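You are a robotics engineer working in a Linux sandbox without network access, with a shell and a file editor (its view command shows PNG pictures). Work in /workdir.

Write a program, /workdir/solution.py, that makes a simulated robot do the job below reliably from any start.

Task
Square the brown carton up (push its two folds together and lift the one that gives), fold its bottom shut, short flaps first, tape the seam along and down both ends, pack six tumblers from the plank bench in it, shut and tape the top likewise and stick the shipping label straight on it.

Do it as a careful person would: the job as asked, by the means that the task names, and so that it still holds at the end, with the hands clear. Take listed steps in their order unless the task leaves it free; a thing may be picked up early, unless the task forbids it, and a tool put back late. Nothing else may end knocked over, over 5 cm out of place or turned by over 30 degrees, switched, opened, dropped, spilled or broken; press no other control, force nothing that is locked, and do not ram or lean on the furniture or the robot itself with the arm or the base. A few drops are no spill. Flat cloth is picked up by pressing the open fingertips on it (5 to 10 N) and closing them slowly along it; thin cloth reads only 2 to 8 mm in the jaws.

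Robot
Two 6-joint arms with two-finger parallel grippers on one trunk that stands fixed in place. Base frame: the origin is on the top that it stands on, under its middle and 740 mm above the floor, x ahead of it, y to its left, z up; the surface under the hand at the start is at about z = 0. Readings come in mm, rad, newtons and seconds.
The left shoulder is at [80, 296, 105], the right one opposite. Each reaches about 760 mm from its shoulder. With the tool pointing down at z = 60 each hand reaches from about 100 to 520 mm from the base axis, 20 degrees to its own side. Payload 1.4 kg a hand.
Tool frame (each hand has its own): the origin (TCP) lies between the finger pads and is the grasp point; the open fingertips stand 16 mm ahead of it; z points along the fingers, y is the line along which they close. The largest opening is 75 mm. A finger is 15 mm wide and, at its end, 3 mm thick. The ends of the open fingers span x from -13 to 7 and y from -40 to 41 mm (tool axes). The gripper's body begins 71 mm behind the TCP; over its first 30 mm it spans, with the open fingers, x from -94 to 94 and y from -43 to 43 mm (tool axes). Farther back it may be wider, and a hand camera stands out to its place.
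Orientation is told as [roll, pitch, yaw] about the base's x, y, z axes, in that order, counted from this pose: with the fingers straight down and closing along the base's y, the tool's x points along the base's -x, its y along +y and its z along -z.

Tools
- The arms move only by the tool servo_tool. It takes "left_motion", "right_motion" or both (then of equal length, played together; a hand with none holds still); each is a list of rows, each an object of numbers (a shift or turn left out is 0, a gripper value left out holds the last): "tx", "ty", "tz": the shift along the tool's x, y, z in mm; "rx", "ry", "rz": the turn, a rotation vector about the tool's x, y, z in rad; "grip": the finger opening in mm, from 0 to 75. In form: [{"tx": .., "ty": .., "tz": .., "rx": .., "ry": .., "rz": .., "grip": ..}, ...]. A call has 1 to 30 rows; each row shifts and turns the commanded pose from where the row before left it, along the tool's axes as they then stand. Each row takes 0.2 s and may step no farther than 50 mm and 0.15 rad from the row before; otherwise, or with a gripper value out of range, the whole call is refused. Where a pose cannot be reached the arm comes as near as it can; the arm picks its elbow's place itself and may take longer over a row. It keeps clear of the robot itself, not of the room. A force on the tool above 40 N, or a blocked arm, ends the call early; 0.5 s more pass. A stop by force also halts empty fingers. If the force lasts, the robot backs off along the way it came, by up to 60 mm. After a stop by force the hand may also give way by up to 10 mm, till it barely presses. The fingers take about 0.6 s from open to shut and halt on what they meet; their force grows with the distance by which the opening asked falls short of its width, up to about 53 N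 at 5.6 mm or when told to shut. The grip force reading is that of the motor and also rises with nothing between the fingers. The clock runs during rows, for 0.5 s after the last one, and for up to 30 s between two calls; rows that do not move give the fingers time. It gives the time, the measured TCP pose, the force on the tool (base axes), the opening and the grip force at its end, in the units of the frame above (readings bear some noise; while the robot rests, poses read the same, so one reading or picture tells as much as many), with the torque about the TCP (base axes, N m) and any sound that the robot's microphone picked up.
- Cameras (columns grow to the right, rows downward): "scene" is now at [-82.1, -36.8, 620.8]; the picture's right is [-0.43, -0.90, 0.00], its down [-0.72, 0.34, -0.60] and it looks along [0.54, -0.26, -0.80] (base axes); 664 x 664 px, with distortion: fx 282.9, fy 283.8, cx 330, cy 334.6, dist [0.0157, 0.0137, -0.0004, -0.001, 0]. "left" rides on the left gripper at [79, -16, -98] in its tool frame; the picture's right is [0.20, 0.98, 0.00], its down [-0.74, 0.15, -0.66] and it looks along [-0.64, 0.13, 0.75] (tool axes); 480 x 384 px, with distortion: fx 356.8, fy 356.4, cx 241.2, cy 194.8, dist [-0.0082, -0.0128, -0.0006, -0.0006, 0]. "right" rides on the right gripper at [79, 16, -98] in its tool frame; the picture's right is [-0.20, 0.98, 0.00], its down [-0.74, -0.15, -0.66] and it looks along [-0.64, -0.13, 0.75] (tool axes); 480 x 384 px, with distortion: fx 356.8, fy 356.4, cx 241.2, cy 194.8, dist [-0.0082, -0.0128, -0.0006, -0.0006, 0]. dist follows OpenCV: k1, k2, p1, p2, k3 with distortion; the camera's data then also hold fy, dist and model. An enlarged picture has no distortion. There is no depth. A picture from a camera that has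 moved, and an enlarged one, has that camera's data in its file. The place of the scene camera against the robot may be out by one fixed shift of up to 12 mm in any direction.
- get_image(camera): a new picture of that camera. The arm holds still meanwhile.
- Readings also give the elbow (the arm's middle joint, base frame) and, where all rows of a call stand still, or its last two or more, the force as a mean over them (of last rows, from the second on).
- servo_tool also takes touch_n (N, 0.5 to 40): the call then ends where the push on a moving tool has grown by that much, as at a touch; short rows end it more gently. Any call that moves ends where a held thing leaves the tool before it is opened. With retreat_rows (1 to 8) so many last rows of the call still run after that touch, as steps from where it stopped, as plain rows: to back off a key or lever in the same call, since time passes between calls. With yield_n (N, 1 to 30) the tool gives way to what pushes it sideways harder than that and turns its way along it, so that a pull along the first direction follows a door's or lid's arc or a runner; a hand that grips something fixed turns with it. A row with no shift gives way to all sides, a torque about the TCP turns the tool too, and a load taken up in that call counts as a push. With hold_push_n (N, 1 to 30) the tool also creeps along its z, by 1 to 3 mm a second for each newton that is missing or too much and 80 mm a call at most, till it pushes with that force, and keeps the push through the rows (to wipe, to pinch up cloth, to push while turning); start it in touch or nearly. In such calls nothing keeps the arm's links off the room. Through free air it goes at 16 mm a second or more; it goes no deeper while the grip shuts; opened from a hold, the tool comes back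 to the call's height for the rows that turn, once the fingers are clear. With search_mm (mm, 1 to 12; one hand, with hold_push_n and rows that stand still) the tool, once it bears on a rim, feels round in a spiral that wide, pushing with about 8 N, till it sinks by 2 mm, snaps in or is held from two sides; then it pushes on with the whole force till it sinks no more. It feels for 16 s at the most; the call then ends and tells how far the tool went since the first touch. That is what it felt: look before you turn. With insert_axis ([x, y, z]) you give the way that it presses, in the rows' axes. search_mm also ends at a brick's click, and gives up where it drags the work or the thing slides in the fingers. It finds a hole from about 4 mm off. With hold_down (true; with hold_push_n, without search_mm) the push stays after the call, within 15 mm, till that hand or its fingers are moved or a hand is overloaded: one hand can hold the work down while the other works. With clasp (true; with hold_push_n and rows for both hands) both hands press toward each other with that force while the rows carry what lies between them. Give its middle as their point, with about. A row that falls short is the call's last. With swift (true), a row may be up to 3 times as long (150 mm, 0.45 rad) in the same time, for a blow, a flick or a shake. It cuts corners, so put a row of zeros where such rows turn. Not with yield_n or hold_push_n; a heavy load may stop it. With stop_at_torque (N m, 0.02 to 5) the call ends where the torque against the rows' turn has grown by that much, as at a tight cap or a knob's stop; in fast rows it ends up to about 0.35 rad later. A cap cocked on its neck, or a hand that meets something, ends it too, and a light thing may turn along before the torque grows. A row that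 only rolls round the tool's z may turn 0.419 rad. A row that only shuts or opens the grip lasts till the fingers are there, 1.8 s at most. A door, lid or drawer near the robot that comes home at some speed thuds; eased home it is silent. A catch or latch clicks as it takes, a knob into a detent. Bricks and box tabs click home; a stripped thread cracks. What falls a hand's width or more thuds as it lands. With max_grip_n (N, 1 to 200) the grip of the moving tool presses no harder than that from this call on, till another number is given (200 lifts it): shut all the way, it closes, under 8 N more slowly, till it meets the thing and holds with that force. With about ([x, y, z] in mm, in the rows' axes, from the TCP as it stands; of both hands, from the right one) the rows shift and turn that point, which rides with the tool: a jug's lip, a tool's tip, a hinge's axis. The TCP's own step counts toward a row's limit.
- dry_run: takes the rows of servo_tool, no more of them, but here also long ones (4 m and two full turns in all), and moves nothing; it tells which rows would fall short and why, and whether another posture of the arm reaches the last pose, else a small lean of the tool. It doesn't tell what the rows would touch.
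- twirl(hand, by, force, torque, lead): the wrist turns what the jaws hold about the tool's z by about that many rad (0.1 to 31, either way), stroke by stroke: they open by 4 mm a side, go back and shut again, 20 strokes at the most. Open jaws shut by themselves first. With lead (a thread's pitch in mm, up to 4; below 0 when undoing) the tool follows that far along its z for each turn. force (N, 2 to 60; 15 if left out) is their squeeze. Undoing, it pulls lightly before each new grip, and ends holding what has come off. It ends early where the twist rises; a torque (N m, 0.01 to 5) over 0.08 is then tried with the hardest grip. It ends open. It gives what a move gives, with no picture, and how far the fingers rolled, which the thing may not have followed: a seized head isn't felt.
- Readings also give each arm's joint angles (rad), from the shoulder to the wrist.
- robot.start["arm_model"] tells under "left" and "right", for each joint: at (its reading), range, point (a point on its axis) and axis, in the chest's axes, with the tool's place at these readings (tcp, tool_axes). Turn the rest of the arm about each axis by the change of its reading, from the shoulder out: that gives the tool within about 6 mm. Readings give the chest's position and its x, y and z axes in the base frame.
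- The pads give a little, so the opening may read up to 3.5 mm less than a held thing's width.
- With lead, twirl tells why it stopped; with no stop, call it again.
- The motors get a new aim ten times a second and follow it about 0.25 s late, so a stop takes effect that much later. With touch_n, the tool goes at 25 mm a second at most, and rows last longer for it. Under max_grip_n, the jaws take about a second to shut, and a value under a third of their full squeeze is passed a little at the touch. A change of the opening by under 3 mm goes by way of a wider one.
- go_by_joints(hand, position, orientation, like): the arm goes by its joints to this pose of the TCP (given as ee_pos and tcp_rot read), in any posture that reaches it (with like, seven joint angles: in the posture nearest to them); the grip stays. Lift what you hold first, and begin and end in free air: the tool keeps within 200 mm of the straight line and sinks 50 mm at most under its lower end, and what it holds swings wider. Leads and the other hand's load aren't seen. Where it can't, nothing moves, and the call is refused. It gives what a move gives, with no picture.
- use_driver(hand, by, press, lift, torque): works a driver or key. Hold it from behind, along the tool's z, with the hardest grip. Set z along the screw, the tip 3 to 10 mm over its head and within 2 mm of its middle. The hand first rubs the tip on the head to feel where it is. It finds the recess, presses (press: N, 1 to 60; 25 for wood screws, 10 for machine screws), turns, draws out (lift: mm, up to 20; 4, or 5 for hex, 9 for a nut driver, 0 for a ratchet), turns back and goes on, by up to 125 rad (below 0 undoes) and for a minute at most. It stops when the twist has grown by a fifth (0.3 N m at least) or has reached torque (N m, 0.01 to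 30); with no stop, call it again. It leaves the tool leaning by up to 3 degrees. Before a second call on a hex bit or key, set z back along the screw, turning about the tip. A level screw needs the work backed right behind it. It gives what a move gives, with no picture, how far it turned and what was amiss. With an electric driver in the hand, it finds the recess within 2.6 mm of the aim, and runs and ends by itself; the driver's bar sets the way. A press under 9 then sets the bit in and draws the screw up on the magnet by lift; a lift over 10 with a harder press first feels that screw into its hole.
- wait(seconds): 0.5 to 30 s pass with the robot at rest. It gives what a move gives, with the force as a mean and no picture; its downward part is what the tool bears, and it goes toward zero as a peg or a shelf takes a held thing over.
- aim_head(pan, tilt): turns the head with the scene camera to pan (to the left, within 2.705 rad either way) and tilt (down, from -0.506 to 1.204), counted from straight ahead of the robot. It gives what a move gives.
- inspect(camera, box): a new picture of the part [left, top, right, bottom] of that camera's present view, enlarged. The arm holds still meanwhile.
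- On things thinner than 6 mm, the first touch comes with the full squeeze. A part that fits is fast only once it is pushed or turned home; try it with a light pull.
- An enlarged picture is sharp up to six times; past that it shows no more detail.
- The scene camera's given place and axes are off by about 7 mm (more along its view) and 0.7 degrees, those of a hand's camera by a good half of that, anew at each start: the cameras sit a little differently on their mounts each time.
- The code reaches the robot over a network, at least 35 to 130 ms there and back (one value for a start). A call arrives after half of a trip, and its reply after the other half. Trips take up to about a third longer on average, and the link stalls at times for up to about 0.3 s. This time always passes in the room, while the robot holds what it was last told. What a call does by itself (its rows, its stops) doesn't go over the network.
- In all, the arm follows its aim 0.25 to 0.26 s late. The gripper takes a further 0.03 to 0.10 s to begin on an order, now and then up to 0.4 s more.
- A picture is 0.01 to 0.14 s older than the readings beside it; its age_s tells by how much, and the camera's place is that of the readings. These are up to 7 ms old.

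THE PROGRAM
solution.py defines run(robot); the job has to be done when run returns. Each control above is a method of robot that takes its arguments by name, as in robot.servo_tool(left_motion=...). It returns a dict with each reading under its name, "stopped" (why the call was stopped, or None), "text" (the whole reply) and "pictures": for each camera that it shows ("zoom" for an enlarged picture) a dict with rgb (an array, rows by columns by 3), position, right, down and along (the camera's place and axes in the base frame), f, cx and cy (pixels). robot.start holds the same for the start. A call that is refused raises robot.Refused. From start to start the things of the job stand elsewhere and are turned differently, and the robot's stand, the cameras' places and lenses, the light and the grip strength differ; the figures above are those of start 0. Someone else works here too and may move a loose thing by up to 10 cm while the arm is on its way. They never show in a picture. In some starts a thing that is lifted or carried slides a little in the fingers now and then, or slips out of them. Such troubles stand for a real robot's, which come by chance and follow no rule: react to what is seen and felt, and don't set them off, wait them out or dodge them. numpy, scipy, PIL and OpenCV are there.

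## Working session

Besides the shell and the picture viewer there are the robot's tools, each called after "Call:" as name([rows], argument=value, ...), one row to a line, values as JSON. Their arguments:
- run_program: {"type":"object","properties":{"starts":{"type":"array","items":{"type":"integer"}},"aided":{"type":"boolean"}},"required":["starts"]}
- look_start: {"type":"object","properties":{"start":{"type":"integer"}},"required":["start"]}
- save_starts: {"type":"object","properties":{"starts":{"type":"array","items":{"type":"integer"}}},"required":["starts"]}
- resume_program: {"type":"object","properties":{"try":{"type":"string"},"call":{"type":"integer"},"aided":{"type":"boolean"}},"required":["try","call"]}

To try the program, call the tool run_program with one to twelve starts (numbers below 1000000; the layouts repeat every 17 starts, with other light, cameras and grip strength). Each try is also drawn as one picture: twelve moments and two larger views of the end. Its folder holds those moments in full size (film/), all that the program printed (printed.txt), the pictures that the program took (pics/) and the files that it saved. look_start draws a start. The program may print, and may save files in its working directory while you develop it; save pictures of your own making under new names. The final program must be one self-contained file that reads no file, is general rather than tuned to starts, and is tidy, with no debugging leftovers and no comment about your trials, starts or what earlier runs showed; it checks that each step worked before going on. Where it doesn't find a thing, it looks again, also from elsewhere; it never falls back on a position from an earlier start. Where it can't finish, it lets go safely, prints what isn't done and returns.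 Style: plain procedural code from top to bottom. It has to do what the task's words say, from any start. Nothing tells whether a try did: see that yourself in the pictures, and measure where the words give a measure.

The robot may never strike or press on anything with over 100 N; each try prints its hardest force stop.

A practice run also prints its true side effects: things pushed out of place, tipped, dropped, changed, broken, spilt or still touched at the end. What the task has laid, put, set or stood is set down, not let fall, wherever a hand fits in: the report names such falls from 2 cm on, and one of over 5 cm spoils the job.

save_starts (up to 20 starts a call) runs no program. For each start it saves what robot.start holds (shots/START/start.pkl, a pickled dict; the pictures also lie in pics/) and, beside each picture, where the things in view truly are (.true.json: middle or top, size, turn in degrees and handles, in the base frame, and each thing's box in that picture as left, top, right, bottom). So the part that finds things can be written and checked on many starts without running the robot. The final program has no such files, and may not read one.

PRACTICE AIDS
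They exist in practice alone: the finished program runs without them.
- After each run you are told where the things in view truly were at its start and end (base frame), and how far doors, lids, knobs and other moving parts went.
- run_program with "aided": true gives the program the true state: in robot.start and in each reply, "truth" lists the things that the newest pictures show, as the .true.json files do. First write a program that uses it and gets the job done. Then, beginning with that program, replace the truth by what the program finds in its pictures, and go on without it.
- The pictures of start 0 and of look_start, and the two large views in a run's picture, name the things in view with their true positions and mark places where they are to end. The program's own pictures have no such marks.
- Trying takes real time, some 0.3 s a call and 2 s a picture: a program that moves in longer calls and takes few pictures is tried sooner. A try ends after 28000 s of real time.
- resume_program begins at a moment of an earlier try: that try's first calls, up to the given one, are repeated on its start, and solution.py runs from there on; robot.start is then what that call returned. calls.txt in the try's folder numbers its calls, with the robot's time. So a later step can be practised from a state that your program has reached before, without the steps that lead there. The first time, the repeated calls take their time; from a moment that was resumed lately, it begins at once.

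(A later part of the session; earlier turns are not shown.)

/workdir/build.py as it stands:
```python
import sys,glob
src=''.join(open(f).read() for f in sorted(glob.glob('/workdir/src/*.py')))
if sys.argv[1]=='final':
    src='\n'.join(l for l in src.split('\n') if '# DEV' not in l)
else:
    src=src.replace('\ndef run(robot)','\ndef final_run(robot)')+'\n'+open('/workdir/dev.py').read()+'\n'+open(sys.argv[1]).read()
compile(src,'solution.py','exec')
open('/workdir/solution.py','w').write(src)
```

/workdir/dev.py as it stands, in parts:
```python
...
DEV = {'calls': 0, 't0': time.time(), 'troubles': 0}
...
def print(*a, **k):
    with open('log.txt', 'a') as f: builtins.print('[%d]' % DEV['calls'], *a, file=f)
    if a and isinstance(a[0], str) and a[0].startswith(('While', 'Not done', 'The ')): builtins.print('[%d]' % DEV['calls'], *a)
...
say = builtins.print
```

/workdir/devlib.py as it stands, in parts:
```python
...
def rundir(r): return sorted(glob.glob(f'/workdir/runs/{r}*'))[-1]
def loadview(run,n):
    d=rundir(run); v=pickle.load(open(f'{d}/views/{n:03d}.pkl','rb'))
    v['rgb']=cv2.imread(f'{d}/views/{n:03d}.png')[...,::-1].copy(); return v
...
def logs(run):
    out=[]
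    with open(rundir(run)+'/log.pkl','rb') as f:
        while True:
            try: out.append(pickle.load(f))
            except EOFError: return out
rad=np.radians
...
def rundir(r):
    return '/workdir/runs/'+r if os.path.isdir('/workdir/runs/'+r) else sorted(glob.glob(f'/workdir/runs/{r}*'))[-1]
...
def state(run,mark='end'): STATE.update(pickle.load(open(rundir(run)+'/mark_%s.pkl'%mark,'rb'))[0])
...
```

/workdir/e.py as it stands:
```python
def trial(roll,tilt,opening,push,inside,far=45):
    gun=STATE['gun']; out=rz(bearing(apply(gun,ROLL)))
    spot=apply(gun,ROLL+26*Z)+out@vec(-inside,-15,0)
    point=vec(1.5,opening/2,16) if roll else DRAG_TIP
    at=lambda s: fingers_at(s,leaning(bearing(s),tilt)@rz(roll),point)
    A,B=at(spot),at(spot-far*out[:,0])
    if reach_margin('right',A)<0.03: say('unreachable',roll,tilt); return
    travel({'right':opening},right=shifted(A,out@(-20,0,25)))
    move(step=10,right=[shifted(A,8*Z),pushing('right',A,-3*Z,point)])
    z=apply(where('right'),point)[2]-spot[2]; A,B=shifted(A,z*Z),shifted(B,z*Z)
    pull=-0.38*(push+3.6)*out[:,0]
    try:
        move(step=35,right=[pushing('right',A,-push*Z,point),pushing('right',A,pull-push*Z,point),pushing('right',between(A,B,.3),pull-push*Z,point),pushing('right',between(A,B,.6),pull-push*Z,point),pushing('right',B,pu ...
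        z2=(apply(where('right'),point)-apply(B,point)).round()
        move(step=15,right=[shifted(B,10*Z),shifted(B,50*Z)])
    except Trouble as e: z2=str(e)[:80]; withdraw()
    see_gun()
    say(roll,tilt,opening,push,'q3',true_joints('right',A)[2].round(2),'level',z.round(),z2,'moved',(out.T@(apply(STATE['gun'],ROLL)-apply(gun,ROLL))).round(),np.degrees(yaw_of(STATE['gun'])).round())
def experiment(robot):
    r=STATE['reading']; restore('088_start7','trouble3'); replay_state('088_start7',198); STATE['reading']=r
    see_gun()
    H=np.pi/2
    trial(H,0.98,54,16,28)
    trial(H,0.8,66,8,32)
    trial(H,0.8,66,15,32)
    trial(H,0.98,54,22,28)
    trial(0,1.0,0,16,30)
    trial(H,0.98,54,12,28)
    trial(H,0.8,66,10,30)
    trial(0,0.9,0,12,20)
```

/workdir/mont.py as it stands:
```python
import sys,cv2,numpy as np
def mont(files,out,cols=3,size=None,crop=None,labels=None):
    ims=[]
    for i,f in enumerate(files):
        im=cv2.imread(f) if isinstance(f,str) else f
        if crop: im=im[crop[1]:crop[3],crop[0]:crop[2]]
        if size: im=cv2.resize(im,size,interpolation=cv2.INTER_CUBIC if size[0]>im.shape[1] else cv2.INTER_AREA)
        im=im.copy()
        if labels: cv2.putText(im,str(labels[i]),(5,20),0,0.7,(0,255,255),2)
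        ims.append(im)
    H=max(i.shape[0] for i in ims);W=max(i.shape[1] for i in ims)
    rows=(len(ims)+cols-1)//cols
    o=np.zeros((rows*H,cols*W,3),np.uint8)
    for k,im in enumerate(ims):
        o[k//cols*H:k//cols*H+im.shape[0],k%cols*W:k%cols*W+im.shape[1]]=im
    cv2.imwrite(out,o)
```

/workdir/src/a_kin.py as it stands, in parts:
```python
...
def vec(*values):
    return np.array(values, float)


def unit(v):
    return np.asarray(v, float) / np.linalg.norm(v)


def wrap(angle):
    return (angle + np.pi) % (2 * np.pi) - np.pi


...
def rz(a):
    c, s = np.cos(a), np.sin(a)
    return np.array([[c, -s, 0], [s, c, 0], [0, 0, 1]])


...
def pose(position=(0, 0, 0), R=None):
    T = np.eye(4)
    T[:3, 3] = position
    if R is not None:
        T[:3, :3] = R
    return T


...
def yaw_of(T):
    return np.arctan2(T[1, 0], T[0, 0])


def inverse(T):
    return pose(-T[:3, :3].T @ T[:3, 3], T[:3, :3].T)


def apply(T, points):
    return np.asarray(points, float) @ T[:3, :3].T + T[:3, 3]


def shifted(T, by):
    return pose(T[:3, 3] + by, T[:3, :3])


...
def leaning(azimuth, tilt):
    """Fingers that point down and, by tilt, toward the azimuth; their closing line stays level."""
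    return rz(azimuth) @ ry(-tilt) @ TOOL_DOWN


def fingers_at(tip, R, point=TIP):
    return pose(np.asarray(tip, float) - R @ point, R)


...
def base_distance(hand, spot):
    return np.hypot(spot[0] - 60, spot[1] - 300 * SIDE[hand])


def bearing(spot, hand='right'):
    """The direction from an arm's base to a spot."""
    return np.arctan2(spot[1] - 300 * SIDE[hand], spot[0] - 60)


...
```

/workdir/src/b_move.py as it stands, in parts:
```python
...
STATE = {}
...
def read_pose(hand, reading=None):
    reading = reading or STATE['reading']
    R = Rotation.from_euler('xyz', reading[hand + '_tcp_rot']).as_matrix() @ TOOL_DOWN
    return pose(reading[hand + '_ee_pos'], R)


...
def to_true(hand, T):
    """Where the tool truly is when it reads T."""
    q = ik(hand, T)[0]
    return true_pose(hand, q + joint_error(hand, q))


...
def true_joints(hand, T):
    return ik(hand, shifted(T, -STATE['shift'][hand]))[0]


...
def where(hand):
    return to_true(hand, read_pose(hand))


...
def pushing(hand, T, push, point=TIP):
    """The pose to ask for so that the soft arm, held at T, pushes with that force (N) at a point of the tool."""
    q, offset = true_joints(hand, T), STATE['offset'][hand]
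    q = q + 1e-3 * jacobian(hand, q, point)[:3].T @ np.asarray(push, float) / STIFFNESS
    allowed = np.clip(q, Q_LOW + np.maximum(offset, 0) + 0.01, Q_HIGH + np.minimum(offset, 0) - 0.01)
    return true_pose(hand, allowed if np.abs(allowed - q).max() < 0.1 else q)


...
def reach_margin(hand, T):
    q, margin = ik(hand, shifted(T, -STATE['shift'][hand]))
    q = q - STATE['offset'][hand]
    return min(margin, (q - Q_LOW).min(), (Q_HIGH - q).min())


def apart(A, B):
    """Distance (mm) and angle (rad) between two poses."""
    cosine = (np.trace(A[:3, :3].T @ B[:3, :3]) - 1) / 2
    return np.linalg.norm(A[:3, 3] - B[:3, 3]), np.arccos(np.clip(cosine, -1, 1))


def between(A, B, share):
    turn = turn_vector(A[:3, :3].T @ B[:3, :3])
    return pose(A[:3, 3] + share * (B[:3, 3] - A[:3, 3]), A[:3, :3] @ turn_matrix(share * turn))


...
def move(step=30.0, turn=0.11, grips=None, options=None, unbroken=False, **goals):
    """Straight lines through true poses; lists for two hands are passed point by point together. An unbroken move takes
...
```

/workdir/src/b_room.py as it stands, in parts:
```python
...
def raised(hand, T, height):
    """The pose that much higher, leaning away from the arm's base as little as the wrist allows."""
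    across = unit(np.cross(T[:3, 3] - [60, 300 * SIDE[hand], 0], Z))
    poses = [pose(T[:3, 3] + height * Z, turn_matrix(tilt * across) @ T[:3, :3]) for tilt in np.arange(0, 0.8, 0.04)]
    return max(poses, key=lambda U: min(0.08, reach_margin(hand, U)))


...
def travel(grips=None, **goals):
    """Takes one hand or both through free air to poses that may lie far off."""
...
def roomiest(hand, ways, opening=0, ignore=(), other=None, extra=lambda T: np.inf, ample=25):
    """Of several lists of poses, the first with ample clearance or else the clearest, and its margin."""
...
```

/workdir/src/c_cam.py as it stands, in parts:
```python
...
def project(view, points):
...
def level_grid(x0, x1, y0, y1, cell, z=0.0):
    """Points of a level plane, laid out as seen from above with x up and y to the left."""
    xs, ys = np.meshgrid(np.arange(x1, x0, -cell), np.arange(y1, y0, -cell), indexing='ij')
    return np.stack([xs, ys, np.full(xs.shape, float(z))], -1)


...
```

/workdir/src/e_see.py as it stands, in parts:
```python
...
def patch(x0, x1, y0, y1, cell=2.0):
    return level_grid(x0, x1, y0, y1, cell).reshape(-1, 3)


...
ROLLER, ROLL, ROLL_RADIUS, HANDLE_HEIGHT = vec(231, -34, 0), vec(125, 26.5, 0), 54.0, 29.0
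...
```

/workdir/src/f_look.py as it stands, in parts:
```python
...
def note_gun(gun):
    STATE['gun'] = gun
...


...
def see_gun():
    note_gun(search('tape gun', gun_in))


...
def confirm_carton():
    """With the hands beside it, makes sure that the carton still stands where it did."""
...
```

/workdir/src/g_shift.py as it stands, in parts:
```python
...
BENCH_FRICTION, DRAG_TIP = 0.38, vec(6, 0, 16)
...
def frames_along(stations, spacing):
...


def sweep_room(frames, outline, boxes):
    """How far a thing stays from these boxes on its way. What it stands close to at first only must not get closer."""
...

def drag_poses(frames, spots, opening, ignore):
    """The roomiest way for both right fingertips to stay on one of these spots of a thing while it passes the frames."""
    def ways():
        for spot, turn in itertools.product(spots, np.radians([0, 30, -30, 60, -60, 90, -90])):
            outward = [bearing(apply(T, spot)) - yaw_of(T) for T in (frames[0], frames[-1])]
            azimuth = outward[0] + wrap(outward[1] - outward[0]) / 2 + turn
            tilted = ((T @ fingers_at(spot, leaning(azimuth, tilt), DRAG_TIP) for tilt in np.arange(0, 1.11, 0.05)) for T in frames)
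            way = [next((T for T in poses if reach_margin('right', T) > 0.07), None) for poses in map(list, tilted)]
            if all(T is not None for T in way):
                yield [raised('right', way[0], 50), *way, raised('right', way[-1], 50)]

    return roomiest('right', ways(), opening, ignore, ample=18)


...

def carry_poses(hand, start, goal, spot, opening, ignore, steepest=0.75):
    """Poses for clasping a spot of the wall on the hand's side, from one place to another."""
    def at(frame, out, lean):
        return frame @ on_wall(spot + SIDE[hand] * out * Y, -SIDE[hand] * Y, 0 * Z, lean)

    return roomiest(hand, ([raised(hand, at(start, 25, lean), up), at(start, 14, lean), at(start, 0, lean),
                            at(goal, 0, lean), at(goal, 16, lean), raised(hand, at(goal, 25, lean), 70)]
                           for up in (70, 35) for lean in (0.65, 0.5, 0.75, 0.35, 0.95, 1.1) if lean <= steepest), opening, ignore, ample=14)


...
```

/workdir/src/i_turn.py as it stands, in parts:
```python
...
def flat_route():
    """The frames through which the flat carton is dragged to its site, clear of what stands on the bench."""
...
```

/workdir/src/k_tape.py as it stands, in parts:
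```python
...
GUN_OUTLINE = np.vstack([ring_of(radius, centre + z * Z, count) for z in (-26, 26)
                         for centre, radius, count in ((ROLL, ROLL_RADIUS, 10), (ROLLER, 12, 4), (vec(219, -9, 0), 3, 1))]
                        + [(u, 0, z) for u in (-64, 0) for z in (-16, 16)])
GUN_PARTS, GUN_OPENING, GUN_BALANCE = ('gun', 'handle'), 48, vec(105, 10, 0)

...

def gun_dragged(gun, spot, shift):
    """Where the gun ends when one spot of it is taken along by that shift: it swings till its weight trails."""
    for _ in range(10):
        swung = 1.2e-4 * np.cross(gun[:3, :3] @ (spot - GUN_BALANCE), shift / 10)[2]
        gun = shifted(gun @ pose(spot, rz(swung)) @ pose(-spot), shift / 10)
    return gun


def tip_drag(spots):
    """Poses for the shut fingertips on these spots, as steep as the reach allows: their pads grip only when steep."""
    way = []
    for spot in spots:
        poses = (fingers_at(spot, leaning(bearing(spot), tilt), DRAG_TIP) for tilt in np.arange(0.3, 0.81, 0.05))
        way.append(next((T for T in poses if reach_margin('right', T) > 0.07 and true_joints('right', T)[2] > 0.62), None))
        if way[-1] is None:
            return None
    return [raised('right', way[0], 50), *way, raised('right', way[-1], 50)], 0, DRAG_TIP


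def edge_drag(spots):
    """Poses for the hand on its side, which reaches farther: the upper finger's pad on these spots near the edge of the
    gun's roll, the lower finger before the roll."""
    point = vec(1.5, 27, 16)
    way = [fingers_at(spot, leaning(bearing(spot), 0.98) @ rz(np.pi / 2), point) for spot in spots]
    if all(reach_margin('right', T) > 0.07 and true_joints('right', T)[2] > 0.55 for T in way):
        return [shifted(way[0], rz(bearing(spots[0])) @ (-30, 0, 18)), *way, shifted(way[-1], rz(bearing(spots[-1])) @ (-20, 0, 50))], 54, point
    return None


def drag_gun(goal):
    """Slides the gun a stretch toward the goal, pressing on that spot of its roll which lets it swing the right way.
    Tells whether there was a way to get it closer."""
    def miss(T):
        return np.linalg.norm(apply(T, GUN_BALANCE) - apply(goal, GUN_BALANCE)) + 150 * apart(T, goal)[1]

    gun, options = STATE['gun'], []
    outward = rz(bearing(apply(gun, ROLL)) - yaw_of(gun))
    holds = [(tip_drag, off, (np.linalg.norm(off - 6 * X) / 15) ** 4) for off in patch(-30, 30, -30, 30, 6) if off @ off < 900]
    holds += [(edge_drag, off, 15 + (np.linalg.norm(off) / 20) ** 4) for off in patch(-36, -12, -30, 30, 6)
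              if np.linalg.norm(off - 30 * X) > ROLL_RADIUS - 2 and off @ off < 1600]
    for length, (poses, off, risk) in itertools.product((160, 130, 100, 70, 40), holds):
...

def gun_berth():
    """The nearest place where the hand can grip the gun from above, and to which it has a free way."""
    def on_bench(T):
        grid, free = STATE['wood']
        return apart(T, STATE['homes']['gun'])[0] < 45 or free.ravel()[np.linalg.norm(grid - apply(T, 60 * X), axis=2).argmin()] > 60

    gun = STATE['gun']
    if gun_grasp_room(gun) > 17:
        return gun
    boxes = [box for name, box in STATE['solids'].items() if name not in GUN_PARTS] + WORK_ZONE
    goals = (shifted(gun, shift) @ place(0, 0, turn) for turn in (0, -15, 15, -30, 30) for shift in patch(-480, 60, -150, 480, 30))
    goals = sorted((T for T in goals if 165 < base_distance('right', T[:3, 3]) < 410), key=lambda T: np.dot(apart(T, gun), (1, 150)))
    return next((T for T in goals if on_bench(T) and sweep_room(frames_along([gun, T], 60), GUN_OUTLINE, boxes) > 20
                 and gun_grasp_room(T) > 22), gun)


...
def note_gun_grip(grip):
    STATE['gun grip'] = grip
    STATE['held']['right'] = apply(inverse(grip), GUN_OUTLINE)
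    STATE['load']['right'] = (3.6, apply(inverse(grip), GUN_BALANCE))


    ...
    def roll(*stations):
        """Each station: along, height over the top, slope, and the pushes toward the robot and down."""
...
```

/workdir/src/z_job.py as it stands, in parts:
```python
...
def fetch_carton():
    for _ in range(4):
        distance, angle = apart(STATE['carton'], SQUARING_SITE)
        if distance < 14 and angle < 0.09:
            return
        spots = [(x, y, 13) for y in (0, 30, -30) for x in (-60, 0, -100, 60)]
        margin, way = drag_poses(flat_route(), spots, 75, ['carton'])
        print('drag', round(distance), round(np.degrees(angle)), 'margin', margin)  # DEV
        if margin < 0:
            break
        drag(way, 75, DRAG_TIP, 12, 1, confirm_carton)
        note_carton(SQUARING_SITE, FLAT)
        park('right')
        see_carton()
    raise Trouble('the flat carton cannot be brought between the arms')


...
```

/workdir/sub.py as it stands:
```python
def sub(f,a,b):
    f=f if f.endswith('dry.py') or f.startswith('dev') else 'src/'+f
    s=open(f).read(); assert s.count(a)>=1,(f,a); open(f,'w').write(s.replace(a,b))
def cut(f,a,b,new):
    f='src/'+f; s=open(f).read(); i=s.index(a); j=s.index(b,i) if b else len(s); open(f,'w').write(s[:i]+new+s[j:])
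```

Call:
resume_program(try="088_start7", call=198, aided=true)

```text
start 7: the program ran to its end; ended at 443 s after 46 calls; force stops 0; side effects: none; picture: runs/089_start7/film.png
truly, at the start (base frame, mm): brown carton middle [365.0, -514.0, 2.0], turned -52.0 degrees; tumbler middle [494.0, -409.0, 29.0], turned -95.0 degrees; brown carton inside top [334.0, -538.0, 74.0], turned -52.0 degrees; tumbler middle [310.0, -160.0, 29.0], turned -45.0 degrees; tumbler middle [367.0, -217.0, 29.0], turned -45.0 degrees; tumbler middle [310.0, -274.0, 29.0], turned -45.0 degrees; tumbler middle [424.0, -274.0, 29.0], turned -45.0 degrees; tumbler middle [252.0, -217.0, 29.0], turned -45.0 degrees; shipping label middle [540.0, -337.0, 75.0], turned -45.0 degrees; brown carton left bottom flap middle [285.0, -538.0, 8.0], turned to 0.0 degrees (shut 90.0, open 0.0); brown carton front bottom flap middle [301.0, -564.0, 2.0], turned to 0.0 degrees (shut 90.0, open 0.0); brown carton back bottom flap middle [387.0, -674.0, 11.0], turned to 0.0 degrees (shut 90.0, open 0.0); brown carton left wall middle [346.0, -490.0, 8.0], turned to 2.0 degrees (shut 90.0, open 0.0); brown carton right bottom flap middle [409.0, -695.0, 4.0], turned to -0.0 degrees (shut 90.0, open 0.0); brown carton back wall middle [451.0, -624.0, 11.0], turned to 178.0 degrees (shut 90.0, open 0.0); brown carton left top flap middle [407.0, -442.0, 8.0], turned to 0.0 degrees (shut 90.0, open 0.0)
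truly, at the end (base frame, mm): tumbler middle [480.0, -202.0, 29.0], turned 33.0 degrees; brown carton inside top [158.0, 54.0, 74.0], turned -91.0 degrees; tumbler middle [421.0, -121.0, 29.0], turned -33.0 degrees; tumbler middle [400.0, -38.0, 29.0], turned 1.0 degrees; tumbler middle [379.0, 62.0, 29.0], turned 75.0 degrees; tumbler middle [421.0, 145.0, 29.0], turned 1.0 degrees; tumbler middle [458.0, 61.0, 29.0], turned -6.0 degrees; shipping label middle [540.0, -337.0, 75.0], turned -45.0 degrees
truly, parts that move: brown carton left bottom flap turns from 90 (shut) to 0 (open) degrees: 0 at the start, 0 to 0 on the way, 0 at the end; brown carton front bottom flap turns from 90 (shut) to 0 (open) degrees: 0 at the start, 0 to 0.1 on the way, 0.1 at the end; brown carton back bottom flap turns from 90 (shut) to 0 (open) degrees: 0 at the start, 0 to 0 on the way, 0 at the end; brown carton left wall turns from 90 (shut) to 0 (open) degrees: 2 at the start, 2 to 2 on the way, 2 at the end; brown carton right bottom flap turns from 90 (shut) to 0 (open) degrees: -0 at the start, -0 to -0 on the way, -0 at the end; brown carton back wall turns from 90 (shut) to 0 (open) degrees: 178 at the start, 178 to 178 on the way, 178 at the end; brown carton left top flap turns from 90 (shut) to 0 (open) degrees: 0 at the start, 0 to 0 on the way, 0 at the end; brown carton front top flap turns from 90 (shut) to 0 (open) degrees: 0 at the start, 0 to 0.1 on the way, 0.1 at the end
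1.5707963267948966 0.98 54 16 q3 0.76 level -6.0 [-1.  1. -4.] moved [-19.   1.   0.] 52.0
1.5707963267948966 0.8 66 8 q3 0.7 level -6.0 [ 2.  3. -3.] moved [-27.  -5.   0.] 42.0
1.5707963267948966 0.8 66 15 q3 1.03 level -5.0 [-4. -2. -4.] moved [9. 0. 0.] 52.0
1.5707963267948966 0.98 54 22 q3 1.16 level -5.0 a move ended early: stopped in row 10 (right hand): the arm was blocked (hand on moved [9. 1. 0.] 53.0
unreachable 0 1.0
1.5707963267948966 0.98 54 12 q3 1.08 level -6.0 [-1.  3. -6.] moved [3. 0. 0.] 52.0
1.5707963267948966 0.8 66 10 q3 0.75 level -6.0 [ 2.  3. -3.] moved [-26.  -3.   0.] 43.0
unreachable 0 0.9
calls 244 clock 442 real 354
```

```bash
cd /workdir && cat > t.py <<'E'
from devlib import *
import re
run='089_start7'
L=open(rundir(run)+'/log.txt').read()
ims=[]
for m in re.finditer(r'\[(\d+)\] gun \[\s*([-\d.]+)\s+([-\d.]+)\s*\] ([-\d.]+) ([\d.]+)',L):
    n=int(m.group(1)); v=loadview(run,n); g=pose((float(m.group(2)),float(m.group(3)),29),rz(rad(float(m.group(4)))))
    grid=level_grid(520,800,-900,-620,0.7,54)
    px=project(v,grid.reshape(-1,3)); px=np.asarray(px).reshape(*grid.shape[:2],-1)[...,:2].astype(np.float32)
    im=cv2.remap(v['rgb'],px[...,0],px[...,1],cv2.INTER_LINEAR)
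    for k in range(0,400,71): im[k]=255; im[:,k]=255
    cv2.putText(im,'%d %s %s'%(n,m.group(4),m.group(5)),(5,20),0,0.7,(0,255,0),2); ims.append(im)
print(len(ims))
ims+=[ims[0]*0]*(-len(ims)%4)
cv2.imwrite('v/a.png',np.vstack([np.hstack(ims[i:i+4]) for i in range(0,len(ims),4)])[...,::-1])
state(run)
for n,cmd,r in logs(run):
    T=to_true('right',read_pose('right',r)); o=r['right_finger_gap']/2
    if T[2,3]<90: print(n,'upper',apply(T,(1.5,o,16)).round(),'lower z',apply(T,(1.5,-o,16))[2].round(),'tilt',np.arccos(-T[2,2]).round(2),'F',np.round(r['right_force']))
E
python3 t.py
```

```text
7
201 upper [ 653. -702.   85.] lower z 40.0 tilt 0.99 F [-10.   8.   1.]
202 upper [ 667. -712.   49.] lower z 5.0 tilt 0.96 F [-2.  2.  2.]
203 upper [ 630. -691.   45.] lower z -0.0 tilt 0.97 F [ 1. -1.  3.]
204 upper [ 632. -691.   92.] lower z 47.0 tilt 0.97 F [-2.  0. -1.]
208 upper [ 632. -686.   81.] lower z 33.0 tilt 0.8 F [-4.  2.  1.]
209 upper [ 647. -699.   49.] lower z 3.0 tilt 0.77 F [ 2. -1.  4.]
210 upper [ 614. -674.   47.] lower z -1.0 tilt 0.8 F [-1.  0.  1.]
211 upper [ 615. -675.   91.] lower z 44.0 tilt 0.79 F [-8.  6. -2.]
215 upper [ 606. -677.   84.] lower z 37.0 tilt 0.8 F [-7.  6. -2.]
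216 upper [ 621. -690.   50.] lower z 3.0 tilt 0.78 F [ 2. -2.  4.]
217 upper [ 583. -668.   46.] lower z -1.0 tilt 0.79 F [-2.  1.  1.]
218 upper [ 586. -665.   92.] lower z 45.0 tilt 0.79 F [-4.  4. -2.]
222 upper [ 620. -686.   80.] lower z 35.0 tilt 0.97 F [-0.  1.  1.]
223 upper [ 633. -696.   50.] lower z 5.0 tilt 0.96 F [ 2. -1.  4.]
224 upper [ 634. -691.   48.] lower z 3.0 tilt 0.98 F [-8.  6.  4.]
226 upper [ 632. -692.   71.] lower z 30.0 tilt 0.87 F [-1.  1. -1.]
231 upper [ 626. -693.   79.] lower z 34.0 tilt 0.97 F [-0.  1.  1.]
232 upper [ 639. -704.   50.] lower z 5.0 tilt 0.95 F [ 1. -1.  3.]
233 upper [ 605. -676.   44.] lower z -1.0 tilt 0.98 F [0. 1. 1.]
234 upper [ 607. -678.   93.] lower z 48.0 tilt 0.97 F [-1.  1. -1.]
238 upper [ 627. -687.   82.] lower z 35.0 tilt 0.79 F [-9.  7. -1.]
239 upper [ 640. -702.   49.] lower z 3.0 tilt 0.77 F [ 4. -2.  4.]
240 upper [ 609. -677.   46.] lower z -2.0 tilt 0.81 F [ 0. -1.  3.]
241 upper [ 606. -678.   91.] lower z 44.0 tilt 0.8 F [-6.  4. -3.]
```

View /workdir/v/a.png

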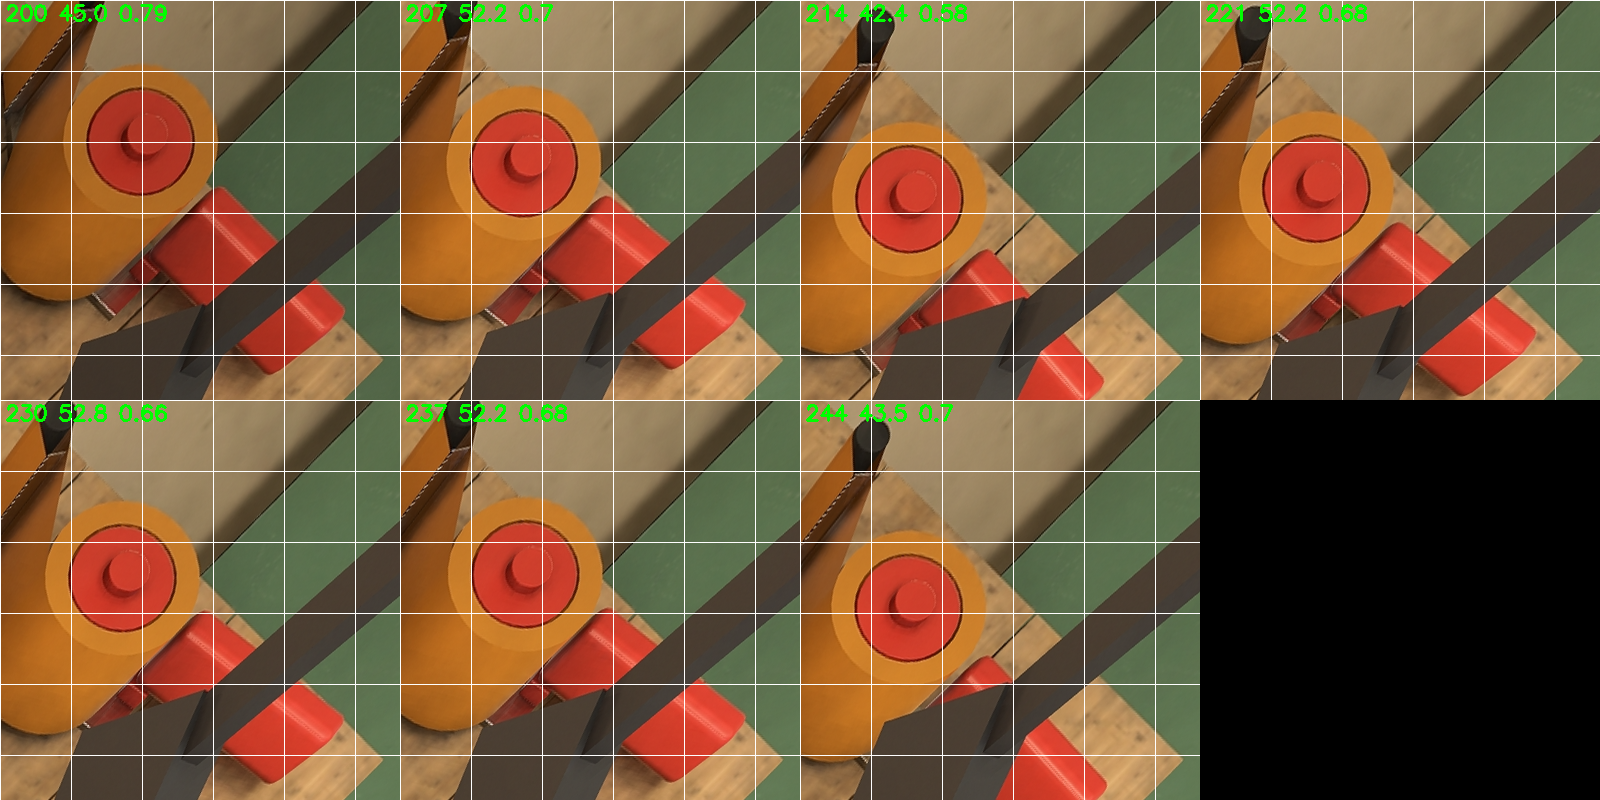

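```bash
cd /workdir && python3 - <<'E'
s=open('e.py').read()
s=s.replace("    pull=-0.38*(push+3.6)*out[:,0]","    pull=-0.38*(push+3.6)*out[:,0]*np.sign(far)")
s=s.replace("say(roll,tilt,opening,push,","say(round(base_distance('right',apply(gun,ROLL))),tilt,opening,push,inside,far,")
s=s[:s.index("    trial(H,0.98,54,16,28)")]+"""    def home():
        d=base_distance('right',apply(STATE['gun'],ROLL))
        if d<735: trial(H,0.82,56,6,30,d-755)
    for a in ((0.9,52,6,28),(0.98,50,6,28),(0.85,56,6,36),(0.9,52,9,28),(0.9,52,4,28),(1.05,46,6,28)):
        trial(H,*a,50); home()
"""
open('e.py','w').write(s)
E
python3 build.py e.py
```

```text
(no output)
```

Call:
resume_program(try="088_start7", call=198, aided=true)

```text
start 7: the program ran to its end; ended at 518 s after 80 calls; force stops 0; side effects: none; picture: runs/090_start7/film.png
truly, at the start (base frame, mm): brown carton middle [365.0, -514.0, 2.0], turned -52.0 degrees; tumbler middle [494.0, -409.0, 29.0], turned -95.0 degrees; brown carton inside top [334.0, -538.0, 74.0], turned -52.0 degrees; tumbler middle [310.0, -160.0, 29.0], turned -45.0 degrees; tumbler middle [367.0, -217.0, 29.0], turned -45.0 degrees; tumbler middle [310.0, -274.0, 29.0], turned -45.0 degrees; tumbler middle [424.0, -274.0, 29.0], turned -45.0 degrees; tumbler middle [252.0, -217.0, 29.0], turned -45.0 degrees; shipping label middle [540.0, -337.0, 75.0], turned -45.0 degrees; brown carton left bottom flap middle [285.0, -538.0, 8.0], turned to 0.0 degrees (shut 90.0, open 0.0); brown carton front bottom flap middle [301.0, -564.0, 2.0], turned to 0.0 degrees (shut 90.0, open 0.0); brown carton back bottom flap middle [387.0, -674.0, 11.0], turned to 0.0 degrees (shut 90.0, open 0.0); brown carton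 left wall middle [346.0, -490.0, 8.0], turned to 2.0 degrees (shut 90.0, open 0.0); brown carton right bottom flap middle [409.0, -695.0, 4.0], turned to -0.0 degrees (shut 90.0, open 0.0); brown carton back wall middle [451.0, -624.0, 11.0], turned to 178.0 degrees (shut 90.0, open 0.0); brown carton left top flap middle [407.0, -442.0, 8.0], turned to 0.0 degrees (shut 90.0, open 0.0)
truly, at the end (base frame, mm): tumbler middle [480.0, -202.0, 29.0], turned 33.0 degrees; brown carton inside top [158.0, 54.0, 74.0], turned -91.0 degrees; tumbler middle [421.0, -121.0, 29.0], turned -33.0 degrees; tumbler middle [400.0, -38.0, 29.0], turned 1.0 degrees; tumbler middle [379.0, 62.0, 29.0], turned 75.0 degrees; tumbler middle [421.0, 145.0, 29.0], turned 1.0 degrees; tumbler middle [458.0, 61.0, 29.0], turned -6.0 degrees; shipping label middle [540.0, -337.0, 75.0], turned -45.0 degrees
truly, parts that move: brown carton left bottom flap turns from 90 (shut) to 0 (open) degrees: 0 at the start, 0 to 0 on the way, 0 at the end; brown carton front bottom flap turns from 90 (shut) to 0 (open) degrees: 0 at the start, 0 to 0 on the way, 0 at the end; brown carton back bottom flap turns from 90 (shut) to 0 (open) degrees: 0 at the start, 0 to 0 on the way, 0 at the end; brown carton left wall turns from 90 (shut) to 0 (open) degrees: 2 at the start, 2 to 2 on the way, 2 at the end; brown carton right bottom flap turns from 90 (shut) to 0 (open) degrees: -0 at the start, -0 to -0 on the way, -0 at the end; brown carton back wall turns from 90 (shut) to 0 (open) degrees: 178 at the start, 178 to 178 on the way, 178 at the end; brown carton left top flap turns from 90 (shut) to 0 (open) degrees: 0 at the start, 0 to 0 on the way, 0 at the end
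765 0.9 52 6 28 50 q3 0.48 level -5.0 [ 1.  3. -3.] moved [-33.  -5.   0.] 38.0
732 0.82 56 6 30 -22.68746070483894 q3 0.86 level -5.0 the right hand cannot reach along its way moved [ 8. -0.  0.] 39.0
740 0.98 50 6 28 50 q3 1.04 level -6.0 [-1.  3. -9.] moved [-0. -2.  0.] 38.0
740 0.85 56 6 36 50 q3 0.91 level -6.0 [ 2.  2. -2.] moved [-33.  -6.   0.] 27.0
707 0.82 56 6 30 -47.94130325942308 q3 1.12 level -5.0 the right hand cannot reach along its way moved [32.  1.  0.] 27.0
739 0.9 52 9 28 50 q3 0.92 level -6.0 [ 2.  3. -2.] moved [-26.  -1.   0.] 25.0
713 0.82 56 6 30 -41.55589231485271 q3 1.06 level -6.0 the right hand cannot reach along its way moved [26. -1.  0.] 24.0
740 0.9 52 4 28 50 q3 0.91 level -6.0 [ 2.  3. -9.] moved [-4.  0.  0.] 22.0
736 1.05 46 6 28 50 q3 1.16 level -5.0 [1. 1. 1.] moved [-24.  -7.   0.] 12.0
712 0.82 56 6 30 -43.444312885823706 q3 1.08 level -5.0 the right hand cannot reach along its way moved [29.  1.  0.] 13.0
calls 278 clock 516 real 256
```

```bash
cd /workdir && python3 - <<'E'
s=open('e.py').read()
s=s.replace("push,inside,far=45):","push,inside,side,far=45):").replace("vec(-inside,-15,0)","vec(-inside,side,0)").replace("push,inside,far,","push,inside,side,far,")
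s=s.replace("right=[shifted(B,10*Z),shifted(B,50*Z)]","right=[shifted(B,8*Z),shifted(B,30*Z-20*out[:,0])]")
s=s[:s.index("    def home():")]+"""    def home():
        d=base_distance('right',apply(STATE['gun'],ROLL))
        if d<740: trial(H,0.85,54,6,28,-15,d-765)
    for a in ((0.92,50,8,26,0),(0.92,50,8,26,10),(0.92,50,7,22,0),(0.92,50,10,22,5),(0.88,52,8,30,0),(1.0,48,8,16,5),(1.0,48,10,16,0),(0.88,52,7,30,5)):
        trial(H,*a,70); home()
"""
open('e.py','w').write(s)
E
python3 build.py e.py
```

```text
(no output)
```

Call:
resume_program(try="088_start7", call=198, aided=true)

```text
start 7: the program ran to its end; ended at 555 s after 97 calls; force stops 0; side effects: none; picture: runs/091_start7/film.png
truly, at the start (base frame, mm): brown carton middle [365.0, -514.0, 2.0], turned -52.0 degrees; tumbler middle [494.0, -409.0, 29.0], turned -95.0 degrees; brown carton inside top [334.0, -538.0, 74.0], turned -52.0 degrees; tumbler middle [310.0, -160.0, 29.0], turned -45.0 degrees; tumbler middle [367.0, -217.0, 29.0], turned -45.0 degrees; tumbler middle [310.0, -274.0, 29.0], turned -45.0 degrees; tumbler middle [424.0, -274.0, 29.0], turned -45.0 degrees; tumbler middle [252.0, -217.0, 29.0], turned -45.0 degrees; shipping label middle [540.0, -337.0, 75.0], turned -45.0 degrees; brown carton left bottom flap middle [285.0, -538.0, 8.0], turned to 0.0 degrees (shut 90.0, open 0.0); brown carton front bottom flap middle [301.0, -564.0, 2.0], turned to 0.0 degrees (shut 90.0, open 0.0); brown carton back bottom flap middle [387.0, -674.0, 11.0], turned to 0.0 degrees (shut 90.0, open 0.0); brown carton left wall middle [346.0, -490.0, 8.0], turned to 2.0 degrees (shut 90.0, open 0.0); brown carton right bottom flap middle [409.0, -695.0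, 4.0], turned to -0.0 degrees (shut 90.0, open 0.0); brown carton back wall middle [451.0, -624.0, 11.0], turned to 178.0 degrees (shut 90.0, open 0.0); brown carton left top flap middle [407.0, -442.0, 8.0], turned to 0.0 degrees (shut 90.0, open 0.0)
truly, at the end (base frame, mm): tumbler middle [480.0, -202.0, 29.0], turned 33.0 degrees; brown carton inside top [158.0, 54.0, 74.0], turned -91.0 degrees; tumbler middle [421.0, -121.0, 29.0], turned -33.0 degrees; tumbler middle [400.0, -38.0, 29.0], turned 1.0 degrees; tumbler middle [379.0, 62.0, 29.0], turned 75.0 degrees; tumbler middle [421.0, 145.0, 29.0], turned 1.0 degrees; tumbler middle [458.0, 61.0, 29.0], turned -6.0 degrees; shipping label middle [540.0, -337.0, 75.0], turned -45.0 degrees
truly, parts that move: brown carton left bottom flap turns from 90 (shut) to 0 (open) degrees: 0 at the start, 0 to 0 on the way, 0 at the end; brown carton front bottom flap turns from 90 (shut) to 0 (open) degrees: 0 at the start, 0 to 0 on the way, 0 at the end; brown carton back bottom flap turns from 90 (shut) to 0 (open) degrees: 0 at the start, 0 to 0 on the way, 0 at the end; brown carton left wall turns from 90 (shut) to 0 (open) degrees: 2 at the start, 2 to 2 on the way, 2 at the end; brown carton right bottom flap turns from 90 (shut) to 0 (open) degrees: -0 at the start, -0 to -0 on the way, -0 at the end; brown carton back wall turns from 90 (shut) to 0 (open) degrees: 178 at the start, 178 to 178 on the way, 178 at the end; brown carton left top flap turns from 90 (shut) to 0 (open) degrees: 0 at the start, 0 to 0 on the way, 0 at the end
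765 0.92 50 8 26 0 70 q3 0.51 level -6.0 [ 1.  5. -1.] moved [-58.   2.   0.] 46.0
707 0.85 54 6 28 -15 -58.4401880740221 q3 1.15 level -6.0 the right hand cannot reach along its way moved [46. -0.  0.] 47.0
752 0.92 50 8 26 10 70 q3 0.76 level -6.0 [ 0.  4. -1.] moved [-60.   6.   0.] 53.0
693 0.85 54 6 28 -15 -72.27715404008234 q3 1.26 level -5.0 the right hand cannot reach along its way moved [59. -2.  0.] 53.0
751 0.92 50 7 22 0 70 q3 0.71 level -6.0 [ 2. -0. -2.] moved [-53.   5.   0.] 52.0
699 0.85 54 6 28 -15 -66.32293251454007 q3 1.22 level -5.0 the right hand cannot reach along its way moved [54. -2.  0.] 51.0
753 0.92 50 10 22 5 70 q3 0.68 level -5.0 [ 1.  3. -2.] moved [-59.   1.   0.] 53.0
694 0.85 54 6 28 -15 -71.24825444048338 q3 1.26 level -6.0 the right hand cannot reach along its way moved [59. -2.  0.] 54.0
753 0.88 52 8 30 0 70 q3 0.71 level -6.0 [ 0.  2. -3.] moved [-58.   4.   0.] 54.0
694 0.85 54 6 28 -15 -70.63591707303647 q3 1.25 level -5.0 the right hand cannot reach along its way moved [58. -1.  0.] 53.0
752 1.0 48 8 16 5 70 q3 0.8 level -7.0 [-3.  3. -9.] moved [14.  0.  0.] 51.0
766 1.0 48 10 16 0 70 q3 0.55 level -7.0 [-0.  6. -9.] moved [15. -2.  0.] 50.0
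unreachable 1.5707963267948966 0.88
calls 295 clock 553 real 302
```

```bash
cd /workdir && python3 - <<'E'
from sub import sub, cut
cut('k_tape.py','def gun_dragged(','def gun_berth','''def gun_dragged(gun, spot, shift):
    """Where the gun ends when one spot of it is taken along by that shift: it swings till its friction trails."""
    friction = GUN_BALANCE + 17 * X * (shift @ rz(bearing(gun[:3, 3]))[:, 0] < 0)
    for _ in range(10):
        swung = 1.4e-4 * np.cross(gun[:3, :3] @ (spot - friction), shift / 10)[2]
        gun = shifted(gun @ pose(spot, rz(swung)) @ pose(-spot), shift / 10)
    return gun


def tip_drag(spots):
    """Poses for the shut fingertips on these spots, as steep as the reach allows: their pads grip only when steep."""
    way = []
    for spot in spots:
        poses = (fingers_at(spot, leaning(bearing(spot), tilt), DRAG_TIP) for tilt in np.arange(0.3, 0.76, 0.05))
        way.append(next((T for T in poses if reach_margin('right', T) > 0.07 and true_joints('right', T)[2] > 0.7), None))
        if way[-1] is None:
            return None
    return [raised('right', way[0], 50), *way, raised('right', way[-1], 50)], 0, DRAG_TIP


def edge_drag(spots):
    """Poses for the hand on its side, which reaches farther: the upper finger's pad on these spots near the edge of the
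    gun's roll, the lower finger before the roll."""
    point = vec(1.5, 25, 16)
    way = [fingers_at(spot, leaning(bearing(spot), 0.92) @ rz(np.pi / 2), point) for spot in spots]
    if all(reach_margin('right', T) > 0.025 for T in way):
        return [shifted(way[0], rz(bearing(spots[0])) @ (-22, 0, 25)), *way, shifted(way[-1], rz(bearing(spots[-1])) @ (-25, 0, 30))], 50, point
    return None


def slide_gun(way, opening, point):
    """Presses a point of the hand on the gun and takes it along, in one go that begins and ends with a light touch."""
    travel({'right': opening}, right=way[0])
    move(step=10, right=[between(way[1], way[0], 0.3), pushing('right', way[1], -3 * Z, point)])
    level = np.clip(apply(where('right'), point)[2] - apply(way[1], point)[2], -10, 10) * Z
    stretch = [shifted(T, level) for T in way[1:-1] + way[-2:-1]]
    pull = BENCH_FRICTION * (8 + GUN_WEIGHT) * unit(apply(stretch[-1], point) - apply(stretch[0], point))
    forces = [-8 * Z] + [pull - 8 * Z] * len(stretch) + [-3 * Z]
    move(step=30, right=[pushing('right', T, force, point) for T, force in zip([stretch[0], *stretch, stretch[-1]], forces)])
    print('   slid', level[2].round(), (apply(where('right'), point) - apply(stretch[-1], point)).round())  # DEV
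    move(step=15, right=[between(way[-2], way[-1], 0.25), way[-1]])


def drag_gun(goal):
    """Slides the gun a stretch toward the goal, pressing on that spot of its roll which lets it swing the right way.
    Tells whether there was a way to get it closer."""
    def miss(T):
        return np.linalg.norm(apply(T, GUN_BALANCE) - apply(goal, GUN_BALANCE)) + 150 * apart(T, goal)[1]

    gun, options = STATE['gun'], []
    outward = rz(bearing(apply(gun, ROLL)) - yaw_of(gun))
    holds = [(tip_drag, off, (np.linalg.norm(off - 6 * X) / 15) ** 4) for off in patch(-30, 30, -30, 30, 6) if off @ off < 900]
    holds += [(edge_drag, vec(-inside, side, 0), inside + abs(side) / 2) for inside in (26, 31, 36, 41) for side in range(-20, 16, 5)]
    for length, (poses, off, risk) in itertools.product((160, 130, 100, 70, 40), holds):
        spot = ROLL + outward @ off + 26 * Z
        shift = apply(goal, spot) - apply(gun, spot)
        shift *= min(1, length / np.linalg.norm(shift))
        end = gun_dragged(gun, spot, shift)
        if miss(end) < miss(gun) - 12 and (poses is tip_drag or length <= 130):
            options.append((miss(end) + risk, poses, np.linspace(apply(gun, spot), apply(end, spot), 2 + int(np.linalg.norm(shift) / 25)), end))
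    boxes = [box for name, box in STATE['solids'].items() if name not in GUN_PARTS]
    for _, poses, spots, end in sorted(options, key=lambda option: option[0]):
        plan = poses(spots)
        if (plan and roomiest('right', [plan[0]], plan[1], GUN_PARTS)[0] > 2
                and sweep_room(frames_along([gun, end], 60), GUN_OUTLINE, boxes) > 10):
            print('drag gun', poses.__name__, (outward.T @ (apply(inverse(gun), spots[0]) - ROLL)).round(), (spots[-1] - spots[0]).round(), end[:2, 3].round(), np.degrees(yaw_of(end)).round())  # DEV
            slide_gun(*plan)
            note_gun(end)
            see_gun()
            return True
    return False


''')
sub('k_tape.py',"GUN_PARTS, GUN_OPENING, GUN_BALANCE = ('gun', 'handle'), 48, vec(105, 10, 0)","GUN_PARTS, GUN_OPENING, GUN_WEIGHT, GUN_BALANCE = ('gun', 'handle'), 48, 3.6, vec(105, 10, 0)")
sub('k_tape.py',"(3.6, apply(inverse(grip), GUN_BALANCE))","(GUN_WEIGHT, apply(inverse(grip), GUN_BALANCE))")
cut('g_shift.py','def drag_poses','def carry_poses','''def drag_poses(frames, spots):
    """The roomiest way for both right fingertips to stay on one of these spots of the flat carton while it passes the frames."""
    def ways():
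        for spot, turn in itertools.product(spots, np.radians([0, 30, -30, 60, -60, 90, -90])):
            outward = [bearing(apply(T, spot)) - yaw_of(T) for T in (frames[0], frames[-1])]
            azimuth = outward[0] + wrap(outward[1] - outward[0]) / 2 + turn
            tilted = ((T @ fingers_at(spot, leaning(azimuth, tilt), DRAG_TIP) for tilt in np.arange(0, 1.11, 0.05)) for T in frames)
            way = [next((T for T in poses if reach_margin('right', T) > 0.07), None) for poses in map(list, tilted)]
            if all(T is not None for T in way):
                yield [raised('right', way[0], 50), *way, raised('right', way[-1], 50)]

    return roomiest('right', ways(), 75, ['carton'], ample=18)


def drag(way):
    """Presses the open right fingertips on the flat carton and takes it along. Its height is felt anew for each stretch."""
    travel({'right': 75}, right=way[0])
    confirm_carton()
    move(step=10, right=[raised('right', way[1], 12), pushing('right', way[1], -7 * Z, DRAG_TIP)])
    for first in range(1, len(way) - 2, 3):
        stretch = way[first:min(first + 4, len(way) - 1)]
        start, end = apply(stretch[0], DRAG_TIP), apply(stretch[-1], DRAG_TIP)
        level = np.clip(apply(where('right'), DRAG_TIP)[2] - start[2], -10, 10) * Z
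        force = BENCH_FRICTION * 13 * unit(end - start + 1e-6) - 12 * Z
        move(step=12, right=[pushing('right', shifted(T, level), force, DRAG_TIP) for T in stretch])
        print('   drag', level[2].round(), (apply(where('right'), DRAG_TIP) - end).round())  # DEV
    here = where('right')
    move(step=8, right=[pushing('right', here, -7 * Z, DRAG_TIP), raised('right', here, 15), raised('right', here, 50)])


''')
sub('z_job.py',"drag_poses(flat_route(), spots, 75, ['carton'])","drag_poses(flat_route(), spots)")
sub('z_job.py',"drag(way, 75, DRAG_TIP, 12, 1, confirm_carton)","drag(way)")
E
grep -n "drag_poses\|drag(" src/*.py | cut -c1-140
LAST=return_gun HIDE='^(carry|relocate|palm|berth|slide|   tight|drag [0-9]|route|   span|   at|clasp|turn by|   slid|long)|== (square|stand|fold|turn|make|pack)' ./dd 7 12 0 4
```

```text
src/g_shift.py:29:def drag_poses(frames, spots):
src/g_shift.py:43:def drag(way):
src/k_tape.py:40:def tip_drag(spots):
src/k_tape.py:51:def edge_drag(spots):
src/z_job.py:30:        margin, way = drag_poses(flat_route(), spots)
src/z_job.py:34:        drag(way)
##### 7
gun goal [ 357.6  -581.75] 45.6
drag gun edge_drag [-26.   0.  26.] [-97.  86.   0.] [ 530. -735.] 46.0
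gun goal [ 350.31 -585.33] 45.5
drag gun tip_drag [-6. -6. 26.] [-123.  102.    0.] [ 403. -630.] 43.0
gun goal [ 402.68 -630.07] 42.9
== tape_bottom cpu 6 sim 148 
gun goal [ 402.68 -630.07] 42.9
== tape_top cpu 5 sim 115 
gun from home 295.5 2.6
drag gun tip_drag [ -6. -24.  26.] [ 122. -104.    0.] [ 531. -738.] 47.0
gun from home 131.6 1.8
drag gun edge_drag [-26. -15.  26.] [ 89. -75.   0.] [ 615. -811.] 45.0
gun from home 16.3 0.7
gun from home 16.3 0.7
== return_gun cpu 2 sim 31 
##### 12
gun goal [ 345.96 -577.07] 32.6
drag gun edge_drag [-26.  -5.  26.] [-103.   80.    0.] [ 514. -708.] 33.0
gun goal [ 334.03 -587.72] 33.0
drag gun tip_drag [ -0. -12.  26.] [-133.   89.    0.] [ 377. -614.] 30.0
gun goal [ 376.82 -614.42] 29.9
== tape_bottom cpu 6 sim 150 slide_gun.r.label=2
gun goal [ 376.82 -614.42] 29.9
== tape_top cpu 5 sim 116 
gun from home 295.0 2.6
drag gun tip_drag [ -6. -24.  26.] [131. -93.   0.] [ 506. -706.] 29.0
gun from home 136.4 3.4
drag gun edge_drag [-26. -20.  26.] [ 93. -68.   0.] [ 595. -770.] 26.0
gun from home 26.8 6.6
gun from home 26.8 6.6
== return_gun cpu 2 sim 31 
##### 0
gun goal [ 347.55 -591.42] 44.4
drag gun edge_drag [-26. -10.  26.] [-116.   58.    0.] [ 469. -652.] 43.0
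gun goal [ 349.02 -562.37] 43.2
drag gun tip_drag [ 0. -6. 26.] [-120.   90.    0.] [ 349. -562.] 43.0
gun goal [ 348.82 -562.23] 43.1
== tape_bottom cpu 8 sim 147 
gun goal [ 348.82 -562.23] 43.1
== tape_top cpu 5 sim 114 
gun from home 281.5 1.3
drag gun tip_drag [  0. -24.  26.] [136. -84.   0.] [ 485. -646.] 43.0
gun from home 121.2 1.1
drag gun edge_drag [-26. -20.  26.] [ 88. -55.   0.] [ 572. -701.] 42.0
gun from home 18.8 2.1
gun from home 18.8 2.1
== return_gun cpu 3 sim 29 
##### 4
gun goal [ 376.23 -542.44] 45.1
drag gun edge_drag [-26.   5.  26.] [-85.  99.   0.] [ 469. -653.] 44.0
gun goal [ 379.08 -532.69] 43.9
drag gun tip_drag [12. -6. 26.] [-90. 120.   0.] [ 381. -534.] 45.0
gun goal [ 380.66 -533.99] 44.8
== tape_bottom cpu 9 sim 146 
gun goal [ 380.66 -533.99] 44.8
== tape_top cpu 4 sim 114 
gun from home 280.3 0.2
drag gun tip_drag [ -6. -18.  26.] [  99. -126.    0.] [ 481. -660.] 45.0
gun from home 119.9 0.3
drag gun tip_drag [-18. -12.  26.] [ 62. -78.   0.] [ 543. -739.] 46.0
gun from home 20.2 0.8
gun from home 20.2 0.8
== return_gun cpu 2 sim 29 
```

```bash
cd /workdir
cat e_full.py; python3 build.py e_full.py
```

```text
def experiment(robot):
    DEV['halt']=2; job()
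```

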